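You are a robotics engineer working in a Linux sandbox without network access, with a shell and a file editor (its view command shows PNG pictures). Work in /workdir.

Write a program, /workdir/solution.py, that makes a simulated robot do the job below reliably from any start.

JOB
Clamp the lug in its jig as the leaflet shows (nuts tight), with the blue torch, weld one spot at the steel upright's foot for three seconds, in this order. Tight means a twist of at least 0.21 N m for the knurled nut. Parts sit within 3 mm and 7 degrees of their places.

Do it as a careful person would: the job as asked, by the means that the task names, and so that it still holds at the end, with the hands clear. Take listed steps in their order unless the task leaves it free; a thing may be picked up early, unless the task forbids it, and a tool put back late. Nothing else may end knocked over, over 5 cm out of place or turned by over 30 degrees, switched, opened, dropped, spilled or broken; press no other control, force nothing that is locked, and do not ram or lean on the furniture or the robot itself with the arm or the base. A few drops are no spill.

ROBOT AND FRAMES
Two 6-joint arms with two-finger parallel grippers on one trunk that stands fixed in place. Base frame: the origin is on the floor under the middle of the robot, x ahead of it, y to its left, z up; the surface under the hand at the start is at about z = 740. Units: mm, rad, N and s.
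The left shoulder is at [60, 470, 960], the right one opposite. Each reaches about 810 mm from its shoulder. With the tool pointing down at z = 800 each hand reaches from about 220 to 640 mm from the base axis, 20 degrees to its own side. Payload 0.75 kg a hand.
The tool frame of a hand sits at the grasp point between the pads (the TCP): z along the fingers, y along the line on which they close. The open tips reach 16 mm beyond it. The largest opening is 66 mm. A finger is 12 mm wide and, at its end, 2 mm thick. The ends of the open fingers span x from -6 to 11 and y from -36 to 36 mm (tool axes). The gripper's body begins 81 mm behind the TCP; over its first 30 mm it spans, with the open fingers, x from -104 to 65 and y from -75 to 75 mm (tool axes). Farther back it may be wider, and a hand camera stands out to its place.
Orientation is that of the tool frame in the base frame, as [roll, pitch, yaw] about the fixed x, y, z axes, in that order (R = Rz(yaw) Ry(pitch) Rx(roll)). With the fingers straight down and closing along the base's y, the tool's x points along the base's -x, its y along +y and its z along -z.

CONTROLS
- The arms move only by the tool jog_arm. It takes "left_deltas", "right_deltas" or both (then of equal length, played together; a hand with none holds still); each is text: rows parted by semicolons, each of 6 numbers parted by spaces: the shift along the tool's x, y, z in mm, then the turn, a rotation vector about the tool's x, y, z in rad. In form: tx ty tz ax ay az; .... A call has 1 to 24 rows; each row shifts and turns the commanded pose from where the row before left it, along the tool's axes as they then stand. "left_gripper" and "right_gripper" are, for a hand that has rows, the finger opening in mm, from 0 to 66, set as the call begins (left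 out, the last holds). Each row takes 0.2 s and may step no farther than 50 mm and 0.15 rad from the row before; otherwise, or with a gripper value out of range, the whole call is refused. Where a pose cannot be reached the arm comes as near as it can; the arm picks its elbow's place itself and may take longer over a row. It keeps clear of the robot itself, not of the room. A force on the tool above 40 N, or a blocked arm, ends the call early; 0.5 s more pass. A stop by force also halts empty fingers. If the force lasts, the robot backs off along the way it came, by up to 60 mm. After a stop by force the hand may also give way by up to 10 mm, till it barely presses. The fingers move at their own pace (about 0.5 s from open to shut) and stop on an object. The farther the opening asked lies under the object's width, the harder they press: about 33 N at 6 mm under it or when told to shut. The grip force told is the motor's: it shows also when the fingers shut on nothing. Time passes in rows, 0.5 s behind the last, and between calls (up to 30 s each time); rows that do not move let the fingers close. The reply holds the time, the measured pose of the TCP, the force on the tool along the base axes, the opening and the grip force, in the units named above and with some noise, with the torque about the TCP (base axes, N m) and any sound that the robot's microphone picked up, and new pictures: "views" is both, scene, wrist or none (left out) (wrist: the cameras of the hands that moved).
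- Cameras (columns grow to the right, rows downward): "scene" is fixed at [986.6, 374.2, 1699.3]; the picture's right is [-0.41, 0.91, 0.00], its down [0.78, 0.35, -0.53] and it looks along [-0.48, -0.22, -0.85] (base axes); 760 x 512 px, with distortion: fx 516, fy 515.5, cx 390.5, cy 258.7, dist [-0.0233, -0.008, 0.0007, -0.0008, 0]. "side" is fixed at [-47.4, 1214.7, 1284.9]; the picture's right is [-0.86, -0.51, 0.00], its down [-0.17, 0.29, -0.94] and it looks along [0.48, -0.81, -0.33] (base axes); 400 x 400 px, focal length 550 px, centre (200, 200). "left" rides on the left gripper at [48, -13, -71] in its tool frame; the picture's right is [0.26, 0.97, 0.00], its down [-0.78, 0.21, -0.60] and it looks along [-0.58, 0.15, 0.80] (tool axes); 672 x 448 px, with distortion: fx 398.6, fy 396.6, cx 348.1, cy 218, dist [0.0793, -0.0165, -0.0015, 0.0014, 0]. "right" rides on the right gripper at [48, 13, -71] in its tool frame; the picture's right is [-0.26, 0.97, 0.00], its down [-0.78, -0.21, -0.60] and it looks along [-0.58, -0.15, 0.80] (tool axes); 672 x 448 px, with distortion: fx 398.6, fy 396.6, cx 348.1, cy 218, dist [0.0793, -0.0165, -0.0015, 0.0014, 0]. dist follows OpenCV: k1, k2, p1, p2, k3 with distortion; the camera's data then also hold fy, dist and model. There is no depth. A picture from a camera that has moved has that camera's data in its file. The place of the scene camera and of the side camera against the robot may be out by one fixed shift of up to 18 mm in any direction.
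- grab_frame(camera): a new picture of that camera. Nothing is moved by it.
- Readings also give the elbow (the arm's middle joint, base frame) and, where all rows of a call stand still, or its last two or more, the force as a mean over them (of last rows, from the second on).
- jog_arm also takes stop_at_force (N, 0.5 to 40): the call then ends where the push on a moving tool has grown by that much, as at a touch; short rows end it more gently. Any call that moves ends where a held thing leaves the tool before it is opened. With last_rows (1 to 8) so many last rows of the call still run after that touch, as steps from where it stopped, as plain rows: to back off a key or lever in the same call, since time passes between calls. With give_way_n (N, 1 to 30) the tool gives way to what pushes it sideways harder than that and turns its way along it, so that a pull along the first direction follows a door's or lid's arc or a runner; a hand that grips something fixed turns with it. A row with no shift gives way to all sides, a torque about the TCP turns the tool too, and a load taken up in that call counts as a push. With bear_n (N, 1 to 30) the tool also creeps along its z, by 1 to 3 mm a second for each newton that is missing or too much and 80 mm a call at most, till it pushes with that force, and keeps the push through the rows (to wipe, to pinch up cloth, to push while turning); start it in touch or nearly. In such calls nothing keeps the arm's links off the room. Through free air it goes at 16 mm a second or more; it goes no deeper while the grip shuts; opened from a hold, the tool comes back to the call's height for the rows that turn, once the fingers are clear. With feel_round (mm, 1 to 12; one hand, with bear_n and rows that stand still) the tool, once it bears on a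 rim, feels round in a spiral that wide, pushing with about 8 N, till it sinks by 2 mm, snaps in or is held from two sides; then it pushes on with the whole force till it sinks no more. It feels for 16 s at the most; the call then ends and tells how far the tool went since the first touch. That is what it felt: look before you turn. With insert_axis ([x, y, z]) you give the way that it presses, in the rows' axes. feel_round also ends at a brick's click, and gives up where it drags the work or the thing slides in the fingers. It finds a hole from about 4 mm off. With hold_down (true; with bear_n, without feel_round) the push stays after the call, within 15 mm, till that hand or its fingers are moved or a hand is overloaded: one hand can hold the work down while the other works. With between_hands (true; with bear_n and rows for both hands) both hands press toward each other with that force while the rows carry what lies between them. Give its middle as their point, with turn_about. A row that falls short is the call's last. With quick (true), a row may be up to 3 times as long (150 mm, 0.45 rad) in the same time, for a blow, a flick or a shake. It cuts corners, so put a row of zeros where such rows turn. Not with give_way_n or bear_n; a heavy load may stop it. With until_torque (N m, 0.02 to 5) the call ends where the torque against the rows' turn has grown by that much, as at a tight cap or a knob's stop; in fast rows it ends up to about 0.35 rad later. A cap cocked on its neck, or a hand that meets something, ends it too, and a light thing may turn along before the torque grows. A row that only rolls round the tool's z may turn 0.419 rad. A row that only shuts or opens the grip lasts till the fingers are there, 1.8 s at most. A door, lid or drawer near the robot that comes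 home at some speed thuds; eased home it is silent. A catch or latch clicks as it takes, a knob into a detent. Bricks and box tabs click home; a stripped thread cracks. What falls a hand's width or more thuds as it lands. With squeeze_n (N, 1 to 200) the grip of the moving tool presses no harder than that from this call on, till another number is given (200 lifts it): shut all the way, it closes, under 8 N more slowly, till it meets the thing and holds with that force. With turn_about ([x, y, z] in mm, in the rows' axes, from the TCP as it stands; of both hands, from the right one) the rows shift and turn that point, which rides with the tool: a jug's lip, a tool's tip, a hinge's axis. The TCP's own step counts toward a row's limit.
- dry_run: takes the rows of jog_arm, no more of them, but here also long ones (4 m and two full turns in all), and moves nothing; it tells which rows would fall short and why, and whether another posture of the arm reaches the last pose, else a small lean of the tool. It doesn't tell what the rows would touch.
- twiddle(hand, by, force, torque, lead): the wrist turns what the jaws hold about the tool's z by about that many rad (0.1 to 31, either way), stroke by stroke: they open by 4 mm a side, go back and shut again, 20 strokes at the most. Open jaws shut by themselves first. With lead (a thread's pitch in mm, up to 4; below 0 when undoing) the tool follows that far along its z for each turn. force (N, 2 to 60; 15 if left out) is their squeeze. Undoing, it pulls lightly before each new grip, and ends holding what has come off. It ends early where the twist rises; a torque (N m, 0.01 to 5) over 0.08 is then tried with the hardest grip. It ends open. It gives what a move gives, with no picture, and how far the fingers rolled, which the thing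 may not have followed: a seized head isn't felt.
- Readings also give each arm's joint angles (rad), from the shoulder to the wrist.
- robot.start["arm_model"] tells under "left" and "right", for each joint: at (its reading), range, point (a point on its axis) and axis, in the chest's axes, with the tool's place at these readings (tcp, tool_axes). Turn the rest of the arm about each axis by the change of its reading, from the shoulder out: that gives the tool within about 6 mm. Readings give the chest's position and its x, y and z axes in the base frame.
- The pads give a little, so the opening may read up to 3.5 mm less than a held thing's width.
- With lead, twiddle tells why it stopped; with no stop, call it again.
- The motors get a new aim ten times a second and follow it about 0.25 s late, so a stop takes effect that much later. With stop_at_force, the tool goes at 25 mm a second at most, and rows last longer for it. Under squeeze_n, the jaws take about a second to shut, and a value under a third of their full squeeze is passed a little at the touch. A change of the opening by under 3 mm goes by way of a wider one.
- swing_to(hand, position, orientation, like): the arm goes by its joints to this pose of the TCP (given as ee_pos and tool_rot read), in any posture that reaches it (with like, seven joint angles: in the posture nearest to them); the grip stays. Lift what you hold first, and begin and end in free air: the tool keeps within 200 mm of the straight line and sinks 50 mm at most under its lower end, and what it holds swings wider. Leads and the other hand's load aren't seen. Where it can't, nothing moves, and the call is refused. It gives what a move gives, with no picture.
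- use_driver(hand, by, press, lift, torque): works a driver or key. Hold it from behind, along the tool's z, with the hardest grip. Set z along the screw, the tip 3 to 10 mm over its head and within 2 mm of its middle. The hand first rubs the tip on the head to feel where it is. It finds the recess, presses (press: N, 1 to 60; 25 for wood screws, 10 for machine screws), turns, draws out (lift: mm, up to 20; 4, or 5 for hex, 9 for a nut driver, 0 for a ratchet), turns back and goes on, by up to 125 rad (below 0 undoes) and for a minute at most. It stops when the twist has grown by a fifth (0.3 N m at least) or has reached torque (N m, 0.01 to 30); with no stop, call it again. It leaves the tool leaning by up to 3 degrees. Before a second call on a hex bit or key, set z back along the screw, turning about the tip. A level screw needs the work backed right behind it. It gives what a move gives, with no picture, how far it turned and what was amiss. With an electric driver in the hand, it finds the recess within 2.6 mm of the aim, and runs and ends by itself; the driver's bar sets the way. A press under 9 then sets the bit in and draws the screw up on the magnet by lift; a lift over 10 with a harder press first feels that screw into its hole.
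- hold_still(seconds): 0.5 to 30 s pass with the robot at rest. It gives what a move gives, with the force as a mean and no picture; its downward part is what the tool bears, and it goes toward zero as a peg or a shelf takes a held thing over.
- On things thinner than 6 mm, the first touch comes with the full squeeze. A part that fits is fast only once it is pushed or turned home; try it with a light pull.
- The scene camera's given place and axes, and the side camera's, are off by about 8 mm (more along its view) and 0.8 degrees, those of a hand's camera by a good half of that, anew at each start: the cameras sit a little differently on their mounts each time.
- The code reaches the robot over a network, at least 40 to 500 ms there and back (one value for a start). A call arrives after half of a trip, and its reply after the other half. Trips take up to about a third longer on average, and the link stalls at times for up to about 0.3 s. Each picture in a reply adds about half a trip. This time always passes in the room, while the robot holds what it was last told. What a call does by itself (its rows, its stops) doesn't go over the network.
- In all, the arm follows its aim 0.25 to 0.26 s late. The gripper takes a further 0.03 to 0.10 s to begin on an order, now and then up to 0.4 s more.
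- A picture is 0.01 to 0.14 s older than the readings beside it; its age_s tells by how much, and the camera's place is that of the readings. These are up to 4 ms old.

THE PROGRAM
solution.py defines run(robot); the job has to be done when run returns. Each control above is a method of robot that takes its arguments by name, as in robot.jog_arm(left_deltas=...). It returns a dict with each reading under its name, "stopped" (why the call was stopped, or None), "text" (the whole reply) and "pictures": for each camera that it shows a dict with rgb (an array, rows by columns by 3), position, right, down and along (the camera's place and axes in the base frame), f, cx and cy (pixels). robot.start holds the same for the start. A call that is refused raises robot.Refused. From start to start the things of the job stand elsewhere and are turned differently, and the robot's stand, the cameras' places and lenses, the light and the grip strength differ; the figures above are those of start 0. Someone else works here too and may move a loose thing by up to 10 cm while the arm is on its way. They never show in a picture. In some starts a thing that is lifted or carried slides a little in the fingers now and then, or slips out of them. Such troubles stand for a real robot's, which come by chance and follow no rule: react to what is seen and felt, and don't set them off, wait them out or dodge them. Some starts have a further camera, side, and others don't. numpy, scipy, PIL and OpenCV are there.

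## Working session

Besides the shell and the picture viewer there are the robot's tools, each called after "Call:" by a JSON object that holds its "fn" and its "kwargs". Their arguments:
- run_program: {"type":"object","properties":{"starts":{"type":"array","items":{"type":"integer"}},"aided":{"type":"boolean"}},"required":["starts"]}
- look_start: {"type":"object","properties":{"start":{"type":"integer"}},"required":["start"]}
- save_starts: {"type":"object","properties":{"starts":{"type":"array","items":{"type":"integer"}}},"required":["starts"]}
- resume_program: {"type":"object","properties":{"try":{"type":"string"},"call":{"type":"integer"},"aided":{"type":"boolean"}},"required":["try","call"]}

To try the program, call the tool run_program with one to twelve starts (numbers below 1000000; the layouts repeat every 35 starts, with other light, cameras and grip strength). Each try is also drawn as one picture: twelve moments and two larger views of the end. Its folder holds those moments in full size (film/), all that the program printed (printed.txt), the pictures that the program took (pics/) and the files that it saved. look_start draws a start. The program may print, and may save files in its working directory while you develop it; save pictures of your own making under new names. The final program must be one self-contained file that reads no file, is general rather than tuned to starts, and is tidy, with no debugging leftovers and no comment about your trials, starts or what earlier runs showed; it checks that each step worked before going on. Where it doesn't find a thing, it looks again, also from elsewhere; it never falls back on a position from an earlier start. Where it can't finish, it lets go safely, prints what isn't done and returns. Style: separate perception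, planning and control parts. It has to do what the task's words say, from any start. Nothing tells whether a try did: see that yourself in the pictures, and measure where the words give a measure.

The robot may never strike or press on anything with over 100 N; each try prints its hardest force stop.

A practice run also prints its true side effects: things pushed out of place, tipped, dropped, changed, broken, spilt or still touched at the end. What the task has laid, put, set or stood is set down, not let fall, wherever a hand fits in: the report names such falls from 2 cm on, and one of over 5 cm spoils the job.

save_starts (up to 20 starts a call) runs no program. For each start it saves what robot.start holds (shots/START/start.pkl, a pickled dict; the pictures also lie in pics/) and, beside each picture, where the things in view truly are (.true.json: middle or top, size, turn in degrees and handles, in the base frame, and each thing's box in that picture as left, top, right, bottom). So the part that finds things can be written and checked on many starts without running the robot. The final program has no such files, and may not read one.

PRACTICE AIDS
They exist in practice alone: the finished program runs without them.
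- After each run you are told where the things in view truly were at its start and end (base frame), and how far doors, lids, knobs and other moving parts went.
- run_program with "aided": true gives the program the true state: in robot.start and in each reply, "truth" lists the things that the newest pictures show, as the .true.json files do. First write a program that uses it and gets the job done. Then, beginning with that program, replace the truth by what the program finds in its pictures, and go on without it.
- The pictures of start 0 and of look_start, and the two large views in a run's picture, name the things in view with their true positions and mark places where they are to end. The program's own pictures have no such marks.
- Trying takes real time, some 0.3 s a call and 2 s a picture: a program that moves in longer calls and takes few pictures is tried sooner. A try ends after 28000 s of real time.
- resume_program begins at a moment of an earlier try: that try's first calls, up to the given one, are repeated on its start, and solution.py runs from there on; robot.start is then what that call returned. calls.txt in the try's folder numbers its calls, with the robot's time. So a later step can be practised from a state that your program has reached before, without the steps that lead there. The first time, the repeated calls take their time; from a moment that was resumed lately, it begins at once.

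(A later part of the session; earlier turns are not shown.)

```bash
cd /workdir; cat src/c_fit.py src/d_hand.py
```

```text
# ======================================================================================
# Perception: fitting the shapes' edges to pictures
# ======================================================================================

class Frame:
    """A pose to be estimated, with what is expected of it; without `sigma` it is taken as known."""

    def __init__(self, local, sigma=None, parent=None):
        self.local, self.expected, self.sigma, self.parent = local.copy(), local.copy(), sigma, parent
        self.covariance = np.zeros((6, 6))

    @property
    def world(self):
        return self.parent.world @ self.local if self.parent else self.local

    def free_chain(self):
        return [self] * (self.sigma is not None) + (self.parent.free_chain() if self.parent else [])


class Body:
    """A shape at a frame. With weight 0 it only hides what lies behind it."""

    def __init__(self, shape, frame, weight=1.0):
        self.shape, self.frame, self.weight = shape, frame, weight

    def hides(self, eye, points):
        back, hidden = inv(self.frame.world), np.zeros(len(points), bool)
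        for prism in self.shape.prisms if len(points) else ():
            hidden |= prism.hides(apply(back, eye), apply(back, points))
        return hidden


class View:
    """A picture whose camera sits at `mount` on `frame`."""

    ANGLES = 12
    FAR = 1e4

    def __init__(self, picture, frame, mount=np.eye(4)):
        self.rgb = np.ascontiguousarray(picture["rgb"], dtype=np.uint8)
        self.frame, self.mount = frame, mount
        self.focal = np.array([picture["f"], picture.get("fy", picture["f"])], float)
        self.centre = np.array([picture["cx"], picture["cy"]], float) - 0.5
        self.dist = np.array(picture.get("dist", np.zeros(5)), float)
        self.sight = np.zeros(self.rgb.shape[:2], np.float32)
        self.sight[3:-3, 3:-3] = self.FAR
        self.tones = cv2.GaussianBlur(np.sqrt(self.rgb.astype(np.float32) + 25.0) * 22.0, (0, 0), 0.7)
        self._edge_maps = {}

    @property
    def camera(self):
        return self.frame.world @ self.mount

    def project(self, points):
        """Pixels of world points; those far outside the picture come out as large numbers."""
        local = apply(inv(self.camera), points)
        x, y = (local[:, :2] / np.maximum(local[:, 2:], 1.0)).T
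        k1, k2, p1, p2, k3 = self.dist
        r2 = np.minimum(x * x + y * y, 1.5)
        radial = 1 + r2 * (k1 + r2 * (k2 + r2 * k3))
        near = r2 < 1.5
        u = x * radial + near * (2 * p1 * x * y + p2 * (r2 + 2 * x * x))
        v = y * radial + near * (2 * p2 * x * y + p1 * (r2 + 2 * y * y))
        return np.c_[u, v] * self.focal + self.centre

    def rays(self, pixels):
        K = np.array([[self.focal[0], 0, self.centre[0]], [0, self.focal[1], self.centre[1]], [0, 0, 1]])
        flat = cv2.undistortPoints(np.asarray(pixels, float).reshape(-1, 1, 2), K, self.dist)[:, 0]
        return np.c_[flat, np.ones(len(flat))] @ self.camera[:3, :3].T

    def at_height(self, pixels, z):
        rays, eye = self.rays(pixels), self.camera[:3, 3]
        return eye + rays * ((z - eye[2]) / np.minimum(rays[:, 2:], -1e-3))

    def depths(self, points):
        return (points - self.camera[:3, 3]) @ self.camera[:3, 2]

    def shows(self, pixels, depths=FAR - 1):
        """Whether the sight through these pixels is free as far as these depths."""
        rows, columns = self.sight.shape
        cells = np.round(pixels).clip(0, [columns - 1, rows - 1]).astype(int)
        return (self.sight[cells[..., 1], cells[..., 0]] > depths) & (depths > 10)

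    def flow(self, points, frame):
        """How the pixels of world points move with each of a frame's six steps: n x 2 x 6."""
        camera, world = self.camera, frame.world
        local = apply(inv(camera), points)
        lens = np.zeros((len(points), 2, 3))
        lens[:, 0, 0] = lens[:, 1, 1] = 1
        lens[:, :, 2] = -local[:, :2] / local[:, 2:]
        lens *= self.focal[:, None] / local[:, 2, None, None]
        axes = world[:3, :3].T
        motion = np.concatenate([np.broadcast_to(axes, (len(points), 3, 3)),
                                 np.cross(axes, (points - world[:3, 3])[:, None])], 1)
        return lens @ (motion @ camera[:3, :3]).transpose(0, 2, 1)

    def tinted(self, tint):
        """Which pixels have a tint, with the picture's commonest one taken as grey."""
        logs = np.log(cv2.GaussianBlur(self.rgb.astype(np.float32), (0, 0), 1.2) + 8)
        tints = logs[..., :2] - logs[..., 1:]
        plain = np.abs(tints - 0.05).max(-1) < 0.15
        tints -= np.median(tints[plain], 0) if plain.any() else 0
        along, across = tints @ unit(tint), tints @ unit([-tint[1], tint[0]])
        return (along > 0.55 * np.linalg.norm(tint)) & (np.abs(across) < 0.03 + 0.17 * along)

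    def edge_maps(self, slack):
        """For each direction, how clear an edge lies within about `slack` pixels: from 0 to 1."""
        if slack not in self._edge_maps:
            smooth = cv2.GaussianBlur(self.tones, (0, 0), 0.9)
            gx, gy = (cv2.Sobel(smooth, cv2.CV_32F, k, 1 - k, scale=0.125) for k in (1, 0))
            xx, xy, yy = (gx * gx).mean(2), (gx * gy).mean(2), (gy * gy).mean(2)
            strength = (xx + yy) / (xx + yy + 9.0)
            direction = 0.5 * np.arctan2(2 * xy, xx - yy)
            disc = cv2.getStructuringElement(cv2.MORPH_ELLIPSE, (slack // 2 * 2 + 1,) * 2)
            maps = np.array([cv2.GaussianBlur(cv2.dilate(strength * np.cos(direction - np.float32(a)) ** 12, disc),
                                              (0, 0), 0.5 * slack)
                             for a in np.arange(self.ANGLES) * np.pi / self.ANGLES])
            self._edge_maps[slack] = maps - 0.5 * maps.mean(0)
        return self._edge_maps[slack]


class Trace:
    """Points along the edges of a body that a view should show."""

    def __init__(self, view, body, bodies, spacing=4.0):
        self.view, self.body = view, body
        world, edges = body.frame.world, body.shape.edges
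        eye = apply(inv(world), view.camera[:3, 3])
        sight = unit(eye - 0.5 * (edges[:, 0:3] + edges[:, 3:6]))
        one, two = (sight * edges[:, 6:9]).sum(1) > 0, (sight * edges[:, 9:12]).sum(1) > 0
        index = np.flatnonzero(np.where(edges[:, 12] > 0, one != two, one | two))
        start, way = edges[index, 0:3], edges[index, 3:6] - edges[index, 0:3]
        distance = np.linalg.norm(start + 0.5 * way - eye, axis=1)
        counts = np.ceil(np.linalg.norm(way, axis=1) * view.focal[0] / distance / spacing).clip(1, 200).astype(int)
        which = np.repeat(np.arange(len(index)), counts)
        share = (np.arange(len(which)) - (np.cumsum(counts) - counts)[which] + 0.5) / counts[which]
        local = start[which] + way[which] * share[:, None]
        points = apply(world, local)
        pixels = view.project(points)
        tangents = (view.project(apply(world, local + 0.1 * (way / counts[:, None])[which])) - pixels) * 10
        lengths = np.linalg.norm(tangents, axis=1)
        depths = view.depths(points)
        keep = view.shows(pixels, depths) & (lengths > 0.2)
        for other in bodies:
            keep[keep] = ~other.hides(view.camera[:3, 3], points[keep])
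        self.edge, self.share = index[which][keep], share[keep]  #DBG
        self.local, self.pixels, self.tangents = local[keep], pixels[keep], unit(tangents[keep])
        self.normals, self.depths = self.tangents[:, ::-1] * [1, -1], depths[keep]
        self.weights = (np.minimum(lengths / spacing, 1.5) * edges[index, 13][which])[keep] * body.weight

    def flows(self):
        """For each free frame that matters here, how the points' pixels move with it."""
        points = apply(self.body.frame.world, self.local)
        carried, carrying = self.body.frame.free_chain(), self.view.frame.free_chain()
        return {frame: sign * self.view.flow(points, frame)
                for sign, chain, other in ((1, carried, carrying), (-1, carrying, carried))
                for frame in chain if frame not in other}

    def find_edges(self, reach):
        """Look across the expected edge for those in the picture, up to `reach` pixels to each side."""
        across = np.arange(-reach - 2, reach + 3.0)
        self.offsets = self.strengths = np.zeros((0, len(across) - 4))
        if not len(self.pixels):
            return
        lines = self.pixels[:, None] + across[:, None] * self.normals[:, None]
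        profile = sum(cv2.remap(self.view.tones, (lines + k * self.tangents[:, None]).astype(np.float32), None,
                                cv2.INTER_CUBIC, borderMode=cv2.BORDER_REPLICATE) for k in (-1.6, 0, 1.6)) / 3
        slope = np.sqrt(((profile[:, 2:] - profile[:, :-2]) ** 2).mean(2)) / 2
        left, middle, right = slope[:, :-2], slope[:, 1:-1], slope[:, 2:]
        peak = (middle >= left) & (middle > right)
        peak &= self.view.shows(lines[:, 2:-2], self.depths[:, None])
        fine = 0.5 * (right - left) / np.maximum(2 * middle - left - right, 1e-6)
        self.offsets = across[2:-2] + fine.clip(-0.5, 0.5)
        self.strengths = peak * middle ** 3 / (middle ** 3 + 12.0) * (middle / (middle.max(1)[:, None] + 1e-6)) ** 0.3

    def match(self, scale):
        """Each point's distance to its likeliest edge (pixels), and how well that fits: from 0 to 1."""
        now = self.view.project(apply(self.body.frame.world, self.local))
        misses = self.offsets - ((now - self.pixels) * self.normals).sum(1)[:, None]
        fits = self.strengths / (1 + (misses / (2 * scale)) ** 2) ** 2
        best = (np.arange(len(fits)), fits.argmax(1))
        return misses[best], fits[best]


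class Fit:
    """Moves the free frames of views and bodies until the bodies' edges lie on those in the pictures."""

    def __init__(self, views, bodies, reaches=(8, 4, 3)):
        frames = list(dict.fromkeys(f for thing in [*views, *bodies] for f in thing.frame.free_chain()))
        self.views, self.bodies = views, bodies
        for reach in reaches:
            self.traces = [Trace(v, b, bodies) for v in views for b in bodies if b.weight > 0]
            for trace in self.traces:
                trace.find_edges(reach)
            if frames:
                slopes = [self._slopes(trace, frames) for trace in self.traces]
                for scale in np.geomspace(0.35 * reach, max(0.15 * reach, 0.6), 5):
                    self._step(frames, slopes, scale)

    @staticmethod
    def _slopes(trace, frames):
        flows = trace.flows()
        return np.hstack([np.einsum("ni,nij->nj", trace.normals, flows[f]) if f in flows
                          else np.zeros((len(trace.local), 6)) for f in frames])

    def _step(self, frames, slopes, scale):
        firmness = np.concatenate([f.sigma ** -2.0 for f in frames])
        A = np.diag(firmness)
        b = firmness * np.concatenate([to_step(inv(f.local) @ f.expected) for f in frames])
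        for trace, J in zip(self.traces, slopes):
            misses, fits = trace.match(scale)
            weights = trace.weights * fits / (2.5 * scale) ** 2
            A += J.T @ (J * weights[:, None])
            b += J.T @ (weights * misses)
        covariance = np.linalg.inv(A)
        for k, (frame, step) in enumerate(zip(frames, (covariance @ b).reshape(-1, 6))):
            frame.local = frame.local @ from_step(step)
            frame.covariance = covariance[6 * k:6 * k + 6, 6 * k:6 * k + 6]

    def support(self, body=None, view=None):
        """The share of the expected edges that the pictures show, and how many points tell so."""
        found = total = 0.0
        for trace in self.traces:
            if body in (None, trace.body) and view in (None, trace.view):
                found += trace.weights @ trace.match(1.0)[1]
                total += trace.weights.sum()
        return found / max(total, 1e-6), total


def search(views, bodies, frame, steps, slack, only=None):
    """Give a frame the one of many small steps (n x 6) that puts most edges near those in the pictures."""
    scores, total = np.zeros(len(steps)), 1e-6
    for view, body in itertools.product(views, only or bodies):
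        trace = Trace(view, body, bodies, spacing=7.0)
        flow = trace.flows().get(frame)
        if flow is None or body.weight == 0 or not len(flow):
            continue
        maps = np.where(view.sight > np.median(trace.depths), view.edge_maps(slack), np.float32(0.1))
        layer = np.round(np.arctan2(*trace.normals.T[::-1]) / np.pi * view.ANGLES).astype(int) % view.ANGLES
        for k in range(0, len(steps), 1000):
            moved = np.round(trace.pixels[:, :, None] + flow @ steps[k:k + 1000].T).astype(int)
            u, v = moved[:, 0].clip(0, maps.shape[2] - 1), moved[:, 1].clip(0, maps.shape[1] - 1)
            scores[k:k + 1000] += trace.weights @ maps[layer[:, None], v, u]
        total += trace.weights.sum()
    off = (steps - to_step(inv(frame.local) @ frame.expected)) / frame.sigma
    scores = scores / total - 0.002 * (off ** 2).sum(1)
    frame.local = frame.local @ from_step(steps[scores.argmax()])
    return scores.max()


def hunt(view, bodies, frame, span, yaws, pitch):
    """Shift and turn a level frame on the table to where its bodies' outlines match the picture best."""
    above = copy.copy(view)
    above.frame, above.mount = Frame(frame.world @ shift(z=400) @ rx(180)), np.eye(4)
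    above.sight = np.full_like(view.sight, View.FAR)
    traces = [Trace(above, body, bodies, spacing=2 * pitch) for body in bodies]
    points = np.vstack([apply(inv(frame.world) @ t.body.frame.world, t.local) for t in traces])
    ways = np.vstack([np.c_[t.tangents * [1, -1], np.zeros(len(t.local))] for t in traces])
    weights = np.concatenate([t.weights for t in traces])
    chosen = np.searchsorted(np.cumsum(weights), (np.arange(100) + 0.5) * weights.sum() / 100)
    maps = view.edge_maps(int(np.clip(1.3 * pitch * view.focal[0] / view.depths(frame.world[:3, 3]), 3, 16)))
    maps = np.where(view.sight == View.FAR, maps, np.float32(0.15))
    shifts = step_grid([span, span, 0, 0, 0, 0], [pitch] * 6)[:, :3]
    options = []
    for yaw in yaws:
        start, end = (view.project(apply(frame.world, (apply(rz(yaw), p[chosen]) + shifts[:, None]).reshape(-1, 3)))
                      for p in (points, points + ways))
        layer = np.round((np.arctan2(*(end - start).T[::-1]) / np.pi + 0.5) * view.ANGLES).astype(int) % view.ANGLES
        u, v = np.round(start).clip(0, np.array(maps.shape[:0:-1]) - 1).astype(int).T
        scores = maps[layer, v, u].reshape(len(shifts), -1).mean(1)
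        options.append((scores.max(), yaw, scores.argmax()))
    _, yaw, best = max(options)
    frame.local = frame.expected = frame.local @ pose(shifts[best]) @ rz(yaw)


def step_grid(spans, pitches, axes=np.eye(3)):
    """All steps within six spans (mm, then degrees), given along `axes`."""
    ranges = [np.arange(-(span // pitch), span // pitch + 1) * pitch for span, pitch in zip(spans, pitches)]
    grid = np.array(np.meshgrid(*ranges)).reshape(6, -1).T
    return np.c_[grid[:, :3] @ axes.T, np.radians(grid[:, 3:]) @ axes.T]


# ======================================================================================
# Perception: the hands in the pictures
# ======================================================================================

# Corners of the finger on the tool's +y side, with the gripper shut (tool frame).
FINGER = dict(tip=(8.0, 0.1, 16.8), tip_back=(-1.7, -0.1, 16.3), tip_out=(7.8, 1.8, 17.0), root=(18.3, 6.4, -37.7),
              root_out=(18.1, 23.6, -33.3), root_back=(-22.1, 5.5, -40.7), window=(1.8, 1.9, -0.8),
              window_front=(10.0, 6.4, -43.5), window_back=(-12.3, 5.7, -40.7))
FINGER_LINES = [("tip", "tip_back"), ("tip_back", "root_back"), ("tip", "tip_out"), ("tip_out", "root_out"),
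                ("tip", "root"), ("window", "window_front"), ("window", "window_back")]
FINGER_HULLS = [ConvexHull(points).equations for points in (
    [*FINGER.values(), (-1.7, 1.8, 16.3), (-30, 7.5, -63), (-30, 30, -63), (10, 8, -63), (10, 30, -63)],
    [(x, y, z) for x, z in circle(15.5, -49.0, 19.6, 12) for y in (7.3, 28.0)] + [(18, 6.4, -37), (18, 25, -37)])]
HAND_BODY = np.array([(x, y, z) for y in (0, 22) for x, z in (
    (40, -66), (58, -66), (65, -81), (-65, -88), (-105, -96), (-114, -116), (-35, -200), (35, -200), (35, -140))]
    + [(22, 52, -81), (-35, 52, -81)], float)
HAND_HULLS = FINGER_HULLS + [ConvexHull(HAND_BODY - [0, 15, 0]).equations]


def finger_outline(gap):
    def corner(name, side):
        return (np.array(FINGER[name]) + [0, gap / 2, 0]) * [1, side, 1]
    return Shape(lines=[(corner(a, side), corner(b, side)) for a, b in FINGER_LINES for side in (-1, 1)])


def hand_blocks(eye, rays, tool, gap, hulls):
    """How many times its length each ray goes from the eye before it meets a hand."""
    rays = (rays @ tool[:3, :3]).astype(np.float32)
    depths = np.full(len(rays), View.FAR, np.float32)
    for planes, side in itertools.product(hulls, (-1, 1)):
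        origin = apply(inv(tool), eye) * [1, side, 1] - [0, gap / 2, 0]
        enters, leaves = np.zeros(len(rays), np.float32), np.full(len(rays), View.FAR, np.float32)
        for plane in planes:
            rate = rays @ np.float32(plane[:3] * [1, side, 1]) + 1e-9
            depth = -np.float32(plane[:3] @ origin + plane[3]) / rate
            np.maximum(enters, depth, out=enters, where=rate < 0)
            np.minimum(leaves, depth, out=leaves, where=rate > 0)
        np.minimum(depths, enters, out=depths, where=enters < leaves)
    return depths


def mask_hand(view, tool, gap, hulls):
    """Note in a view where a hand blocks the sight."""
    rows, columns = view.sight.shape
    u, v = np.meshgrid(np.arange(0.5, columns, 2), np.arange(0.5, rows, 2))
    depths = hand_blocks(view.camera[:3, 3], view.rays(np.c_[u.ravel(), v.ravel()]), tool, gap, hulls)
    depths = cv2.resize(depths.reshape(u.shape), (columns, rows), interpolation=cv2.INTER_NEAREST)
    view.sight = np.minimum(view.sight, cv2.erode(depths, np.ones((7, 7), np.uint8)))


def camera_pose(picture):
    u, _, v = np.linalg.svd(np.array([picture["right"], picture["down"], picture["along"]], float).T)
    return pose(picture["position"], u @ v)


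def told_mount(hand):
    """Where the readings take a hand's camera to be in the tool frame."""
    side = 1 if hand == "left" else -1
    along = unit([-0.577, 0.153 * side, 0.802])
    right = unit(np.cross(along, [0, 0, 1]))
    return pose([48, -12.8 * side, -70.5], np.c_[right, np.cross(along, right), along])


def true_mount(picture, hand, gap):
    """Where the camera is in the tool frame, from a picture of the open fingers; and how well that fits."""
    mount = Frame(told_mount(hand), spread([9, 9, 15], 0.4))
    view, fingers = View(picture, mount), Body(finger_outline(gap), Frame(np.eye(4)))
    search([view], [fingers], mount, step_grid([8, 8, 12, 0, 0, 0], [0.7, 0.7, 1.5, 1, 1, 1]), 3)
    support = Fit([view], [fingers], (12, 8, 6, 4, 3, 3)).support()[0]
    return mount.local, support
```

```bash
cd /workdir; cat src/e_model.py src/f_bench.py
```

```text
# ======================================================================================
# Perception: where an arm truly is
# ======================================================================================

def turns(axis, angles):
    """Rotation matrices about the y (1) or z (2) axis for an array of angles in rad."""
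    i, j = (axis + 1) % 3, (axis + 2) % 3
    R = np.zeros(np.shape(angles) + (3, 3))
    R[..., axis, axis] = 1
    R[..., i, i] = R[..., j, j] = np.cos(angles)
    R[..., j, i] = np.sin(angles)
    R[..., i, j] = -R[..., j, i]
    return R


class Chain:
    """An arm's kinematics, for one posture or an array of them.

    The joints are: the waist's bearing, the upper arm's lean from the vertical, the elbow's bend,
    the forearm's roll, the wrist's bend and the tool's roll.
    """

    LOW = np.array([-2.0, -0.6, 0.30, -1.9, 0.22, -3.0])
    HIGH = np.array([2.0, 1.39, 2.6, 1.9, 2.15, 3.0])

    def __init__(self, model, chest):
        points = np.array([model["point"][k] for k in (1, 3, 5)] + [model["tcp"]])
        self.shoulder = points[0] + np.round(chest)
        self.links = np.linalg.norm(np.diff(points, axis=0), axis=1)

    def forward(self, q):
        forearm = turns(2, q[..., 0]) @ turns(1, q[..., 1] + q[..., 2])
        parts = (turns(2, q[..., 0]) @ turns(1, q[..., 1]), forearm,
                 forearm @ turns(2, q[..., 3]) @ turns(1, q[..., 4]) @ turns(2, q[..., 5]))
        T = np.zeros(q.shape[:-1] + (4, 4))
        T[..., :3, :3], T[..., 3, 3] = parts[2], 1
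        T[..., :3, 3] = self.shoulder + sum(R[..., 2] * length for R, length in zip(parts, self.links))
        return T

    def joints(self, T):
        """The posture for a tool pose; for one out of reach the elbow comes out nearly straight."""
        upper, fore, hand = self.links
        x, y, z = np.moveaxis(T[..., :3, 3] - T[..., :3, 2] * hand - self.shoulder, -1, 0)
        waist = np.arctan2(y, x)
        elbow = np.arccos(np.clip((x * x + y * y + z * z - upper ** 2 - fore ** 2) / (2 * upper * fore), -1, 0.99))
        lean = np.arctan2(np.hypot(x, y), z) - np.arctan2(fore * np.sin(elbow), upper + fore * np.cos(elbow))
        M = np.swapaxes(turns(2, waist) @ turns(1, lean + elbow), -1, -2) @ T[..., :3, :3]
        return np.stack([waist, lean, elbow, np.arctan2(M[..., 1, 2], M[..., 0, 2]),
                         np.arccos(M[..., 2, 2].clip(-1, 1)), np.arctan2(M[..., 2, 1], -M[..., 2, 0])], -1)

    def elbow(self, q):
        return self.shoulder + (turns(2, q[..., 0]) @ turns(1, q[..., 1]))[..., 2] * self.links[0]

    def margin(self, q):
        """How far (rad) a posture is from the nearest limit."""
        return np.minimum(q - self.LOW, self.HIGH - q).min(-1)


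def mismatch(A, B):
    """The shift and the turn, along the base's axes, that lead from poses A to poses B."""
    spin = Rotation.from_matrix(B[..., :3, :3] @ np.swapaxes(A[..., :3, :3], -1, -2)).as_rotvec()
    return np.concatenate([B[..., :3, 3] - A[..., :3, 3], spin], -1)


def nudged(T, step):
    return pose(T[:3, 3] + step[:3], Rotation.from_rotvec(step[3:]).as_matrix() @ T[:3, :3])


class Calibration:
    """Learns from sightings of the jig where the tool is at given readings.

    Its terms are the joints' offsets, the sag of shoulder and elbow, a shift and a turn of the base, and a shift
    of the tool. What they leave unexplained is spread smoothly over nearby postures.
    """

    PRIOR = np.r_[np.radians([1.5, 1.0, 1.2, 3.0, 1.8, 2.2, 0.3, 0.3]), 11, 11, 0.7, 2, 0.5, 0.5, 0.7]
    REST = spread(0.7, 0.2)
    SMOOTH = np.array([0.6, 0.4, 0.6, 0.8, 0.7, 1.5])
    MEMORY = 60

    def __init__(self, chain):
        self.chain, self.terms, self.sightings = chain, np.zeros(len(self.PRIOR)), []
        self.origin = np.array([450.0, 0.0, 740.0])  # the world's origin in the base frame, until the jig is found

    def _base(self, terms):
        return rz(terms[11]) @ pose(terms[8:11] - self.origin)

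    def _offsets(self, q, terms):
        sag = np.zeros_like(q)
        sag[..., 1], sag[..., 2] = terms[6] * np.sin(q[..., 1]), terms[7] * np.sin(q[..., 1] + q[..., 2])
        return terms[:6] + sag

    def _model(self, q, terms):
        return self._base(terms) @ self.chain.forward(q + self._offsets(q, terms)) @ pose(terms[12:])

    def _slopes(self, q):
        now = self._model(q, self.terms)
        return np.stack([mismatch(now, self._model(q, self.terms + d)).ravel() * 100
                         for d in np.diag(self.PRIOR) / 100], -1)

    def _kinship(self, a, b):
        near = np.exp(-0.5 * (((a[:, None] - b[None]) / self.SMOOTH) ** 2).sum(-1))
        return np.kron(near, np.diag(self.REST ** 2))

    def add(self, q, tool, covariance):
        self.sightings.append((q, tool, 4 * covariance + np.diag(spread(0.15, 0.04) ** 2)))
        if len(self.sightings) > self.MEMORY:
            distances = [np.abs((s[0] - q) / self.SMOOTH).sum() for s in self.sightings[:-1]]
            del self.sightings[int(np.argmin(distances))]
        self.postures, tools, noises = map(np.array, zip(*self.sightings))
        rest = self._kinship(self.postures, self.postures) + block_diag(*noises)
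        for _ in range(2):
            self.slopes = self._slopes(self.postures)
            self.factor = cho_factor(self.slopes @ self.slopes.T + rest)
            misses = mismatch(self._model(self.postures, self.terms), tools).ravel()
            self.pull = cho_solve(self.factor, misses + self.slopes @ (self.terms / self.PRIOR))
            self.terms = self.PRIOR * (self.slopes.T @ self.pull)

    def _rest(self, q):
        return self._kinship(q[None], self.postures) @ self.pull if self.sightings else np.zeros(6)

    def tool(self, q):
        return nudged(self._model(q, self.terms), self._rest(q))

    def limbs(self, q):
        """The tool's poses and the elbow's places for an array of postures."""
        return self._model(q, self.terms), apply(self._base(self.terms), self.chain.elbow(q + self.terms[:6]))

    def doubt(self, q):
        """How far (mm, degrees) the tool may be from where it is thought to be."""
        slopes = self._slopes(q)
        covariance = slopes @ slopes.T + np.diag(self.REST ** 2)
        if self.sightings:
            link = slopes @ self.slopes.T + self._kinship(q[None], self.postures)
            covariance -= link @ cho_solve(self.factor, link.T)
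        doubts = np.sqrt(np.diag(covariance))
        return doubts[:3].max(), np.degrees(doubts[3:].max())

    def rough_joints(self, tools):
        """The readings for tool poses, within a millimetre or two, and their margins."""
        true = self.chain.joints(inv(self._base(self.terms)) @ tools @ pose(-self.terms[12:]))
        q = true - self._offsets(true - self.terms[:6], self.terms)
        return q, np.minimum(self.chain.margin(q), true[..., 2] - Chain.LOW[2])

    def joints(self, tool):
        return self.rough_joints(nudged(tool, -self._rest(self.rough_joints(tool)[0])))[0]

    def margin(self, *tools):
        return np.min([self.rough_joints(tool)[1] for tool in tools], 0)


# ======================================================================================
# Perception: the things on the table
# ======================================================================================

PAD = np.array([3.0, 0.0, 14.0])  # where the fingertips pinch, in the tool frame
WORK_AREA = np.array([[-280.0, -630.0], [290.0, 620.0]])
SEEN = 0.45  # the share of a thing's edges that has to show


class Thing(Body):
    """A thing whose frame rides on a second one: the fingertips, or a level frame that a set of things shares."""

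    def __init__(self, kind, base, local=np.eye(4)):
        super().__init__(kind.shape, Frame(local, None, base))
        self.kind = kind

    @property
    def place(self):
        return self.frame.world

    def rest_at(self, place):
        self.frame = Frame(np.eye(4), None, Frame(place))


def shown(fit, body=None, view=None, points=20):
    share, count = fit.support(body, view)
    return share > SEEN and count > points


class Bench:
    """What is known of the jig and of the things around it."""

    def __init__(self):
        self.jig = Thing(JIG, Frame(np.eye(4)))
        self.things = [self.jig]
        self.fixed = [self.jig]

    def loose(self, kind):
        return [t for t in self.things if t.kind is kind and t not in self.fixed]

    def besides(self, *things):
        return [t for t in self.things if t not in things]

    def set_of(self, thing):
        return [t for t in self.things if t.frame.parent is thing.frame.parent]

    def _with_hiders(self, things):
        return things + [Body(t.shape, t.frame, 0) for t in self.besides(*things)
                         if any(apart(t.place, other.place)[0] < t.shape.size + 110 for other in things)]

    def find_jig(self, view):
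        """Where the tool that took a view is in the jig's frame, if the view shows the jig."""
        jig = Body(JIG.shape, Frame(pose(view.at_height([view.centre * [1, 0.6]], 0)[0])))
        hunt(view, [jig], jig.frame, 170, np.arange(-18, 19, 3), 6)
        view.frame = Frame(inv(jig.frame.world) @ view.frame.world, spread([40, 40, 15], 5))
        search([view], [self.jig], view.frame, step_grid([6, 6, 18, 0, 0, 3], [2, 2, 3, 1, 1, 1]), 6)
        fit = Fit([view], [self.jig], (16, 12, 8, 6, 4, 3))
        show(fit, "find_jig"); note("find_jig", "%.2f %d" % fit.support())  #DBG
        return view.frame.world if shown(fit, points=120) and fit.support()[0] > 0.55 else None

    def spot(self, view, kind):
        """Look for a thing of a kind that isn't known yet, and add it with its set."""
        mask = (view.tinted(kind.tint) & (view.sight == View.FAR)).astype(np.uint8)
        for known in self.things:
            corners = apply(known.place, known.shape.edges[:, :3] * 1.15)
            if known.kind is kind and view.depths(corners).min() > 20:
                cv2.fillConvexPoly(mask, cv2.convexHull(view.project(corners).astype(np.int32)), 0)
        _, _, stats, centres = cv2.connectedComponentsWithStats(mask)
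        size = kind.shape.size
        for blob in 1 + np.argsort(-stats[1:, cv2.CC_STAT_AREA])[:6]:
            centre = view.at_height([centres[blob]], SETS[kind][0][1][2, 3] + 12)[0]
            extent = np.sqrt(stats[blob, cv2.CC_STAT_AREA]) * view.depths(centre) / view.focal[0]
            near = np.linalg.norm(centre - view.camera[:3, 3]) < 330 + size * 3
            if near and 0.3 * size < extent < 2 * size and np.all(centre[:2] == centre[:2].clip(*WORK_AREA)):
                base = Frame(shift(*centre[:2]))
                things = [Thing(member, base, local) for member, local in SETS[kind]]
                hunt(view, things, base, 0.5 * size, [0] if kind is NUT else range(0, 360, 5), size / 20)
                self.things += things
                if self.locate(view, things[0], 8):
                    return True
                self.things = self.besides(*things)
        return False

    def locate(self, view, thing, span):
        """Measure a resting thing anew, as the arm that took the view finds it; tells whether it is there."""
        members, base = self.set_of(thing), thing.frame.parent
        bodies, before = self._with_hiders(members), (base.local, thing.frame.local)
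        twist = 0 if thing.kind is NUT else span * 40 / max(t.shape.size for t in members)
        base.sigma = spread([20, 20, 2.5], [0.5, 0.5, 0.05 + 3 * twist])
        search([view], bodies, base, step_grid([span, span, 3, 0, 0, twist], [span / 8] * 2 + [3, 1, 1, twist / 4 + 0.01]), 5)
        if len(members) > 1 and thing.kind is not BOARD:
            thing.frame.sigma = spread([2, 1, 0.3], 0.7)
        fit = Fit([view], bodies, (8, 6, 4, 3))
        base.sigma = thing.frame.sigma = None
        show(fit, thing.kind.name); note("locate", thing.kind.name, six(thing.place), "moved", deg(mismatch(before[0] @ before[1], thing.place)), "%.2f %d" % fit.support(thing), "%.2f %d" % fit.support(), versus(thing))  #DBG
        if shown(fit, thing, points=15) and shown(fit) and self._coloured(view, thing):
            return True
        base.local, thing.frame.local = before
        return False

    @staticmethod
    def _coloured(view, thing):
        if thing.kind.tint is None:
            return True
        prism = thing.shape.prisms[0]
        inside = prism.low + (prism.high - prism.low) * np.array(list(itertools.product((0.2, 0.35, 0.65, 0.8), repeat=3)))
        points = apply(thing.place @ prism.place, inside)
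        pixels = view.project(points)
        u, v = np.round(pixels[view.shows(pixels, view.depths(points))]).astype(int).T
        return view.tinted(thing.kind.tint)[v, u].sum() > 0.3 * len(u)

    def watch(self, views, anchors, unsure=None, learn=True):
        """Place the arms' cameras by things at rest, and with them what the hands hold and one thing that may have moved.

        `views` maps arms to their views. With `learn`, sightings of the jig go into the arms' calibration.
        """
        held = [arm.held for arm in views if arm.held]
        for arm, view in views.items():
            if arm.held:
                arm.held.frame = Frame(pose(-PAD) @ arm.hold, None, Frame(pose(PAD), None, view.frame))
        bodies = self._with_hiders(anchors + held + [unsure] * (unsure is not None))
        for arm, view in views.items():
            mm, degrees = arm.calibration.doubt(arm.q)
            view.frame.sigma = spread(1.5 * mm + 0.7, 1.5 * degrees + 0.15)
            if mm > 2.5 or degrees > 0.7:
                spans = np.repeat([min(12, 3 * mm), min(10, 3 * degrees)], 3)
                search([view], bodies, view.frame, step_grid(spans, np.maximum(spans / [1, 1, 1, 6, 6, 3], 1)), 12, anchors)
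            search([view], bodies, view.frame, step_grid([3, 3, 4, 1.5, 1.5, 2], [1.5, 1.5, 2, 0.75, 0.75, 1]), 4, anchors)
        slips = [(thing.frame.parent, spread([3, 0.4, 3], [1, 8, 1]), step_grid([6, 0, 6, 0, 14, 0], [1, 1, 1, 1, 2, 1]))
                 for thing in held]
        if unsure:
            slips.append((unsure.frame, spread([2, 2, 6], [2, 2, 0.1 if unsure.kind is NUT else 4]),
                          step_grid([3, 3, 10, 0, 0, 0], [1] * 6)))
        for frame, sigma, steps in slips:
            frame.sigma = sigma
            search(views.values(), bodies, frame, steps, 4, held + [unsure] * (unsure is not None))
        fit = Fit(list(views.values()), bodies, (8, 6, 4, 3))
        for arm, view in views.items():
            tool = view.frame.world
            if learn and shown(fit, self.jig, view, 60) and shown(fit, None, view):
                axes = np.kron(np.eye(2), tool[:3, :3])
                arm.calibration.add(arm.q, tool, axes @ view.frame.covariance @ axes.T)
            if arm.held:
                arm.hold = inv(tool) @ arm.held.place
            note("watch", arm.hand, "moved", deg(mismatch(view.frame.expected, tool)), ["%.2f %d" % fit.support(t, view) for t in [anchors[0], None] + held + [unsure] * (unsure is not None)], "F", arm.force)  #DBG
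        for t in held + [unsure] * (unsure is not None): note("   ", t.kind.name, six(t.place), "slip", six(inv(t.frame.parent.expected) @ t.frame.parent.local), versus(t))  #DBG
        show(fit, "watch")  #DBG
        for frame in [view.frame for view in views.values()] + [slip[0] for slip in slips]:
            frame.sigma = None
        return fit
```

```bash
cd /workdir; cat src/g_plan.py
```

```text
# ======================================================================================
# Planning: hand poses and the room around them
# ======================================================================================

OPEN = 66.0
CRUISE = 380.0  # the wrist's height on the way from place to place
STANDOFF = 10.0  # from the nozzle to the corner


class Trouble(Exception):
    """A step that did not work, or that can't be done."""


def hand_at(point, heading, lean, flipped, tilt=0.0):
    """The tool pose that pinches at a point, its fingers leaning from straight down toward a heading.

    A flipped hand has its camera on top. `tilt` raises the finger on the heading's left.
    """
    return pose(point) @ rz(heading) @ rx(tilt) @ ry(180 - lean) @ rz(180 * flipped) @ pose(-PAD)


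def backed(tools, mm):
    return tools @ shift(z=-mm)


def opening_for(kind):
    return min(OPEN, kind.width + 14)


def grasps_of(kind):
    return np.array([hand_at(*choice) for choice in
                     itertools.product(kind.pinches, kind.headings, (0, 10, 20, 30, 38, 46, 54), (0, 1))])


def hand_points(gap):
    """Points on the outside of a hand, in the tool frame."""
    finger = [np.linspace(FINGER[a], FINGER[b], 5) for a, b in FINGER_LINES[1:2] + FINGER_LINES[3:5]]
    finger += [[(25, 8, -49), (25, 28, -49), (-30, 8, -63), (-30, 30, -63)]]
    half = np.vstack([np.vstack(finger) + [0, gap / 2, 0], HAND_BODY, [(x, 42 + gap / 2, -81) for x in (22, -35)]])
    return np.vstack([half, half * [1, -1, 1]])


def room_at(points, things):
    """How far points are from the nearest of the things, up to 50 mm."""
    room = np.full(points.shape[:-1], 50.0)
    for thing in things:
        near = np.linalg.norm(points - thing.place[:3, 3], axis=-1) < thing.shape.size + 50
        for prism in thing.shape.prisms if near.any() else ():
            room[near] = np.minimum(room[near], prism.distance(apply(inv(thing.place @ prism.place), points[near])))
    return room


def clearance(tools, gap, things):
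    """For each tool pose, the room between the hand and the table, the things or the work area's bounds.

    Parts of the hand far from the fingertips count as nearer than they are.
    """
    local = hand_points(gap)
    points = apply_each(tools, local)
    x, y, z = np.moveaxis(points, -1, 0)
    tips = apply_each(tools, PAD[None])
    far_bound = np.maximum(140, tips[..., 0] + 60 - 0.5 * tips[..., 2].clip(50)) + 0.3 * z
    near_bound = WORK_AREA[0, 0] - (z - 120).clip(0, 100)
    room = np.min([z, room_at(points, things), y - WORK_AREA[0, 1], far_bound - x, x - near_bound], 0)
    return (room - 0.06 * np.linalg.norm((local - PAD)[:, ::2], axis=1)).min(-1)


def arm_balls(arm, postures, gap):
    """Balls (x, y, z, radius) that hold the hand and the forearm, for each posture."""
    finger = np.array([(3, 2, 10, 8), (2, 6, -10, 14), (0, 13, -35, 22), (0, 20, -62, 30)]) + [0, gap / 2, 0, 0]
    half = np.vstack([finger, (-5, 45, -100, 35)])
    local = np.vstack([half, half * [1, -1, 1, 1], (52, 0, -82, 30), (-82, 0, -112, 42)]
                      + [(0, 0, z, 45) for z in (-110, -155, -200)])
    tools, elbows = arm.calibration.limbs(postures)
    hand = apply_each(tools, local[:, :3])
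    forearm = hand[..., -1:, :] + (elbows[..., None, :] - hand[..., -1:, :]) * np.linspace(0.2, 1, 5)[:, None]
    centres = np.concatenate([hand, forearm], -2)
    return np.concatenate([centres, np.r_[local[:, 3], [42] * 5][:, None] + 0 * centres[..., :1]], -1)


def room_between(a, b):
    """The room between two sets of balls."""
    a, b = a[..., :, None, :], b[..., None, :, :]
    return (np.linalg.norm(a[..., :3] - b[..., :3], axis=-1) - a[..., 3] - b[..., 3]).min((-1, -2))


def within_reach(arm, tool):
    """The posture for a tool pose, drawn in toward the shoulder where the elbow would be nearly straight."""
    tools, elbow = arm.calibration.limbs(arm.calibration.rough_joints(tool)[0])
    inward = unit((elbow - backed(tools, arm.chain.links[2])[:3, 3]) * [1, 1, 0])
    postures = arm.calibration.rough_joints(np.array([pose(inward * mm) @ tool for mm in range(0, 200, 5)]))[0]
    return postures[np.argmax(postures[:, 2] > 0.42)].clip(Chain.LOW, Chain.HIGH)


def route(arm, start, end):
    """The postures on the way from one to another: over the things, unless the two are close."""
    ends = arm.calibration.limbs(np.array([start, end]))[0]
    distance, angle = apart(*ends)
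    if distance < 80 and angle < 15:
        return [end]
    lifts = (CRUISE - backed(ends, arm.chain.links[2])[:, 2, 3]).clip(0)
    return [within_reach(arm, shift(z=lift) @ tool) for lift, tool in zip(lifts, ends)] + [end]


def rest_posture(arm):
    """Drawn back before its own shoulder, out of the other arm's way."""
    return np.array([0.0, -0.12, 2.0, 0.0, 1.26, np.clip(arm.wanted[5], -2.6, 2.6)])


def eye_poses(arm, target, elevations, distances, things):
    """Tool poses from which an arm's camera sees a point: the poses, their postures and the joints' margins."""
    tools = []
    for azimuth, elevation, distance, flipped in itertools.product(range(0, 360, 15), elevations, distances, (0, 1)):
        tool = hand_at((0, 0, 0), azimuth + 180, 90 - elevation + (22 if flipped else -22), flipped)
        tool[:3, 3] = target + apply(rz(azimuth) @ ry(-elevation), (distance, 0, 0)) - tool[:3, :3] @ arm.mount[:3, 3]
        tools.append(tool)
    postures, margins = arm.calibration.rough_joints(tools := np.array(tools))
    good = margins > 0.12
    good[good] = clearance(tools[good], OPEN, things) > 20
    return tools[good], postures[good], margins[good]


# ======================================================================================
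# Planning: the steps of the job
# ======================================================================================

@dataclass
class Move:
    """One arm takes a thing with a grasp (the tool's pose on it) and sets it down at a goal."""
    score: float
    arm: object = None
    thing: Thing = None
    grasp: np.ndarray = None
    goal: np.ndarray = None
    final: bool = True


def best(moves):
    return max(moves, key=lambda move: move.score, default=Move(-np.inf))


class Planner:
    def __init__(self, bench, arms):
        self.bench, self.arms = bench, arms

    def overlook(self, arm, target, distance):
        """A posture from which the arm looks down on a point as steeply as it can, if there is one."""
        tools, postures, margins = eye_poses(arm, target, (88, 75, 62, 50), (distance,), self.bench.things)
        steepness = (apply_each(tools, arm.mount[None, :3, 3])[:, 0, 2] - target[2]) / distance
        scores = steepness + 0.3 * margins.clip(0, 0.3) - 0.04 * np.abs(postures - arm.q).sum(1)
        return postures[scores.argmax()] if len(scores) else None

    def lesson(self, arm):
        """The posture from which a sighting of the jig would teach the arm's calibration most."""
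        sure = arm.calibration.doubt(arm.q)[0] < 3
        _, postures, margins = eye_poses(arm, (0, 0, JIG_TOP), (80, 60, 45), (230,) if sure else (300,), self.bench.things)
        postures = postures[margins > min(0.25, np.median(margins))]
        doubts = np.array([arm.calibration.doubt(q) for q in postures]) @ [1, 3] * sure
        return postures[np.argmax(np.log(doubts + 1) - 0.12 * np.abs(postures - arm.q).sum(1))]

    def viewpoint(self, helper, worker, tools, gap, target, side):
        """A posture from which the helper sees `target`, a thing, while the worker takes the poses `tools`.

        It should look along `side`, as the worker's own camera can't.
        """
        things = self.bench.besides(worker.held) + [target]
        points = apply(target.place, target.shape.edges[::1 + len(target.shape.edges) // 60, :3] * [1, 1, 0.6])
        middle = CORNER if target.kind is TORCH else target.place[:3, 3]
        eyes, postures, margins = eye_poses(helper, middle, (25, 38, 52), (190, 240, 300), things)
        busy = arm_balls(worker, worker.calibration.rough_joints(np.array(tools))[0], gap).reshape(-1, 4)
        cameras = apply_each(eyes, helper.mount[None, :3, 3])[:, 0]
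        distances = np.linalg.norm(cameras - middle, axis=1)
        scores = (0.5 + np.abs(unit(cameras - middle) @ side)) * (190 / distances) * (0.7 + margins.clip(0, 0.3))
        options = []
        for k in np.argsort(-scores):
            if len(options) < 25 and room_between(arm_balls(helper, postures[k], OPEN), busy) > 25:
                stops = [helper.wanted] + route(helper, helper.wanted, postures[k])
                way = np.vstack([np.linspace(a, b, 6) for a, b in itertools.pairwise(stops)])
                if room_between(arm_balls(helper, way, OPEN), busy).min() > 20:
                    free = hand_blocks(cameras[k], points - cameras[k], tools[0], gap, HAND_HULLS) > 1
                    for thing in self.bench.besides(worker.held):
                        free &= ~thing.hides(cameras[k], points)
                    options.append((scores[k] * free.mean() ** 2, k))
        return postures[max(options)[1]] if options else None

    @staticmethod
    def _ease(arm, kind, places, grasps, seat):
        """For each place and grasp, how well the arm gets there and sees what it does."""
        tools = places[:, None] @ grasps
        needed = [tools, backed(tools, 35), shift(z=kind.entry + 25) @ tools]
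        if seat and kind is NUT:
            needed.append((places @ rz(-40))[:, None] @ grasps)
        margin = arm.calibration.margin(*needed)
        level_gaze = 1 + tools[..., 2, :3] @ arm.mount[:3, 2]
        return np.where(margin > 0, np.sqrt(margin.clip(0, 0.3) / 0.3) - 0.25 * level_gaze, -np.inf)

    def _direct(self, arm, thing, start, goals, seat):
        kind, grasps, others = thing.kind, grasps_of(thing.kind), self.bench.besides(thing)
        scores = np.minimum(self._ease(arm, kind, start[None], grasps, False), self._ease(arm, kind, goals, grasps, seat))
        order = np.argsort(-scores, axis=None)[:min(600, np.isfinite(scores).sum())]
        if not len(order):
            return Move(-np.inf)
        goal, grasp = np.unravel_index(order, scores.shape)
        tools = np.array([start @ grasps[grasp], goals[goal] @ grasps[grasp]])
        room = clearance(np.concatenate([tools, backed(tools, 25)]), opening_for(kind), others).min(0)
        scores = np.where(room > 0.3, scores[goal, grasp] - 0.15 * (2.5 - room).clip(0), -np.inf)
        k = scores.argmax()
        return Move(scores[k], arm, thing, grasps[grasp[k]], goals[goal[k]], seat)

    def _free_spots(self, thing):
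        """Poses in which a thing could stand on the table beside the jig."""
        kind, corners = thing.kind, thing.shape.edges[:, :3]
        spots = np.array([shift(x, y, kind.foot) @ rz(yaw) for x in range(-130, 91, 44) for y in range(-230, 331, 20)
                          for yaw in ([0] if kind is NUT else range(0, 360, 20))])
        shares = np.array(list(itertools.product(np.linspace(0, 1, 5), np.linspace(0, 1, 3), [0.3])))
        footprint = corners.min(0) + shares * np.ptp(corners, axis=0)
        return spots[room_at(apply_each(spots, footprint + [0, 0, 8]), self.bench.besides(thing)).min(1) > 25]

    def _by_table(self, thing, seats):
        """Moves to a spot on the table from where the thing can be taken to its seat."""
        kind, spots, grasps = thing.kind, self._free_spots(thing), grasps_of(thing.kind)
        there = {arm: self._ease(arm, kind, spots, grasps, False) for arm in self.arms}
        for first, second in itertools.product(self.arms, repeat=2):
            bring = np.minimum(there[first], self._ease(first, kind, thing.place[None], grasps, False)).max(1)
            take = np.minimum(there[second], self._ease(second, kind, seats, grasps, True).max(0)).max(1)
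            roomy = np.minimum(there[first].max(1), there[second].max(1))
            scores = bring + take + 0.2 * roomy - 0.0003 * np.linalg.norm(spots[:, :2, 3], axis=1)
            for k in np.argsort(-scores)[:min(4, np.isfinite(scores).sum())]:
                move = self._direct(first, thing, thing.place, spots[k:k + 1], False)
                move.score = min(move.score, self._direct(second, thing, spots[k], seats, True).score)
                yield move

    def next_move(self, things, seat, detour_cost):
        """How to bring one of the things to the seat, or else to a spot from where that is easier."""
        seats = np.array([seat @ rz(twin) for twin in things[0].kind.twins])
        move = best(self._direct(arm, thing, thing.place, seats, True) for thing in things for arm in self.arms)
        if move.score < 1 - detour_cost:
            detour = best(option for thing in things for option in self._by_table(thing, seats))
            if detour.score - detour_cost > move.score:
                move = detour
        if move.score == -np.inf:
            raise Trouble(f"no hand can bring the {things[0].kind.name} to its seat")
        return move

    def strokes(self, nut):
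        """The arm, and the hand's poses on the nut, for the longest clockwise stroke."""
        options, headings = [], np.arange(360, -360, -6)
        for arm, lean, flipped in itertools.product(self.arms, (0, 10, 20, 30, 38, 46, 54), (0, 1)):
            grasps = np.array([hand_at(NUT.pinches[0], heading, lean, flipped) for heading in headings])
            tools = shift(*nut.place[:2, 3], PLATE_TOP + 12) @ grasps
            postures, margins = arm.calibration.rough_joints(tools)
            good = (margins > 0.07) & (np.abs(postures - np.roll(postures, 1, 0)).max(1) < 0.4)
            good &= clearance(tools, opening_for(NUT), self.bench.besides(nut)) > 2
            for run in np.split(np.arange(len(headings)), np.flatnonzero(~good)):
                spare = max(0, len(run) - 26) // 2
                options.append((min(len(run) - 2, 24) * (1 - lean / 110), arm, grasps[run[1 + spare:len(run) - spare]]))
        score, arm, grasps = max(options, key=lambda option: option[0])
        if score < 1:
            raise Trouble("no hand can turn the nut")
        return arm, grasps

    def weld(self, torch):
        """The move that aims the torch at the corner, and the other hand's pose on the torch's trigger."""
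        holds = np.array([hand_at(TORCH.pinches[0], 0, lean, flipped) for lean in (0, 15, 30) for flipped in (0, 1)])
        squeezes = np.array([hand_at((4, 0, 1), heading, 90, flipped, 90)
                             for heading in (-115, -100, -85, -70) for flipped in (0, 1)])
        others, options = self.bench.besides(torch), []
        for yaw, pitch, roll in itertools.product(range(30, 151, 10), (0, 10, 20), range(-50, 51, 10)):
            place = pose(CORNER) @ rz(yaw) @ ry(pitch) @ rx(roll) @ pose(-apply(NOZZLE, (0, 0, STANDOFF)))
            aim = (place @ NOZZLE)[:3, 2]
            askew = 0.4 * abs(aim[0]) + 0.01 * abs(bearing(aim[1:]) + 45)
            for holder, other in itertools.permutations(self.arms) if askew < 0.3 else ():
                reach = np.minimum(holder.calibration.margin(place @ holds, torch.place @ holds)[:, None],
                                   other.calibration.margin(place @ squeezes, backed(place @ squeezes, 70)))
                if reach.max() > 0:
                    balls = [arm_balls(arm, arm.calibration.rough_joints(place @ grasps)[0], gap)
                             for arm, grasps, gap in ((holder, holds, TORCH.width), (other, squeezes, OPEN))]
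                    room = np.minimum(room_between(balls[0][:, None], balls[1][None]) / 14,
                                      clearance(place @ squeezes, OPEN, others) / 25)
                    scores = np.minimum(reach / 0.25, room).clip(None, 1)
                    scores = np.where(scores > 0.2, scores - askew - 0.1 * squeezes[:, 0, 0], -np.inf)
                    i, j = np.unravel_index(scores.argmax(), scores.shape)
                    options.append((Move(scores[i, j], holder, torch, holds[i], place), squeezes[j]))
        if best(move for move, _ in options).score == -np.inf:
            raise Trouble("the hands can't work the torch at the corner")
        return max(options, key=lambda option: option[0].score)


def sweep_from(point):
    """Points that cover the work area, those on the side of `point` first."""
    side = 1 if point[1] > 0 else -1
    half = [(-20, 190), (-20, 430), (-130, 480), (-130, 300), (-130, 130), (120, 130), (120, 300), (120, 480)]
    return [(x, y * side) for x, y in half] + [(0, 0)] + [(x, -y * side) for x, y in half]
```

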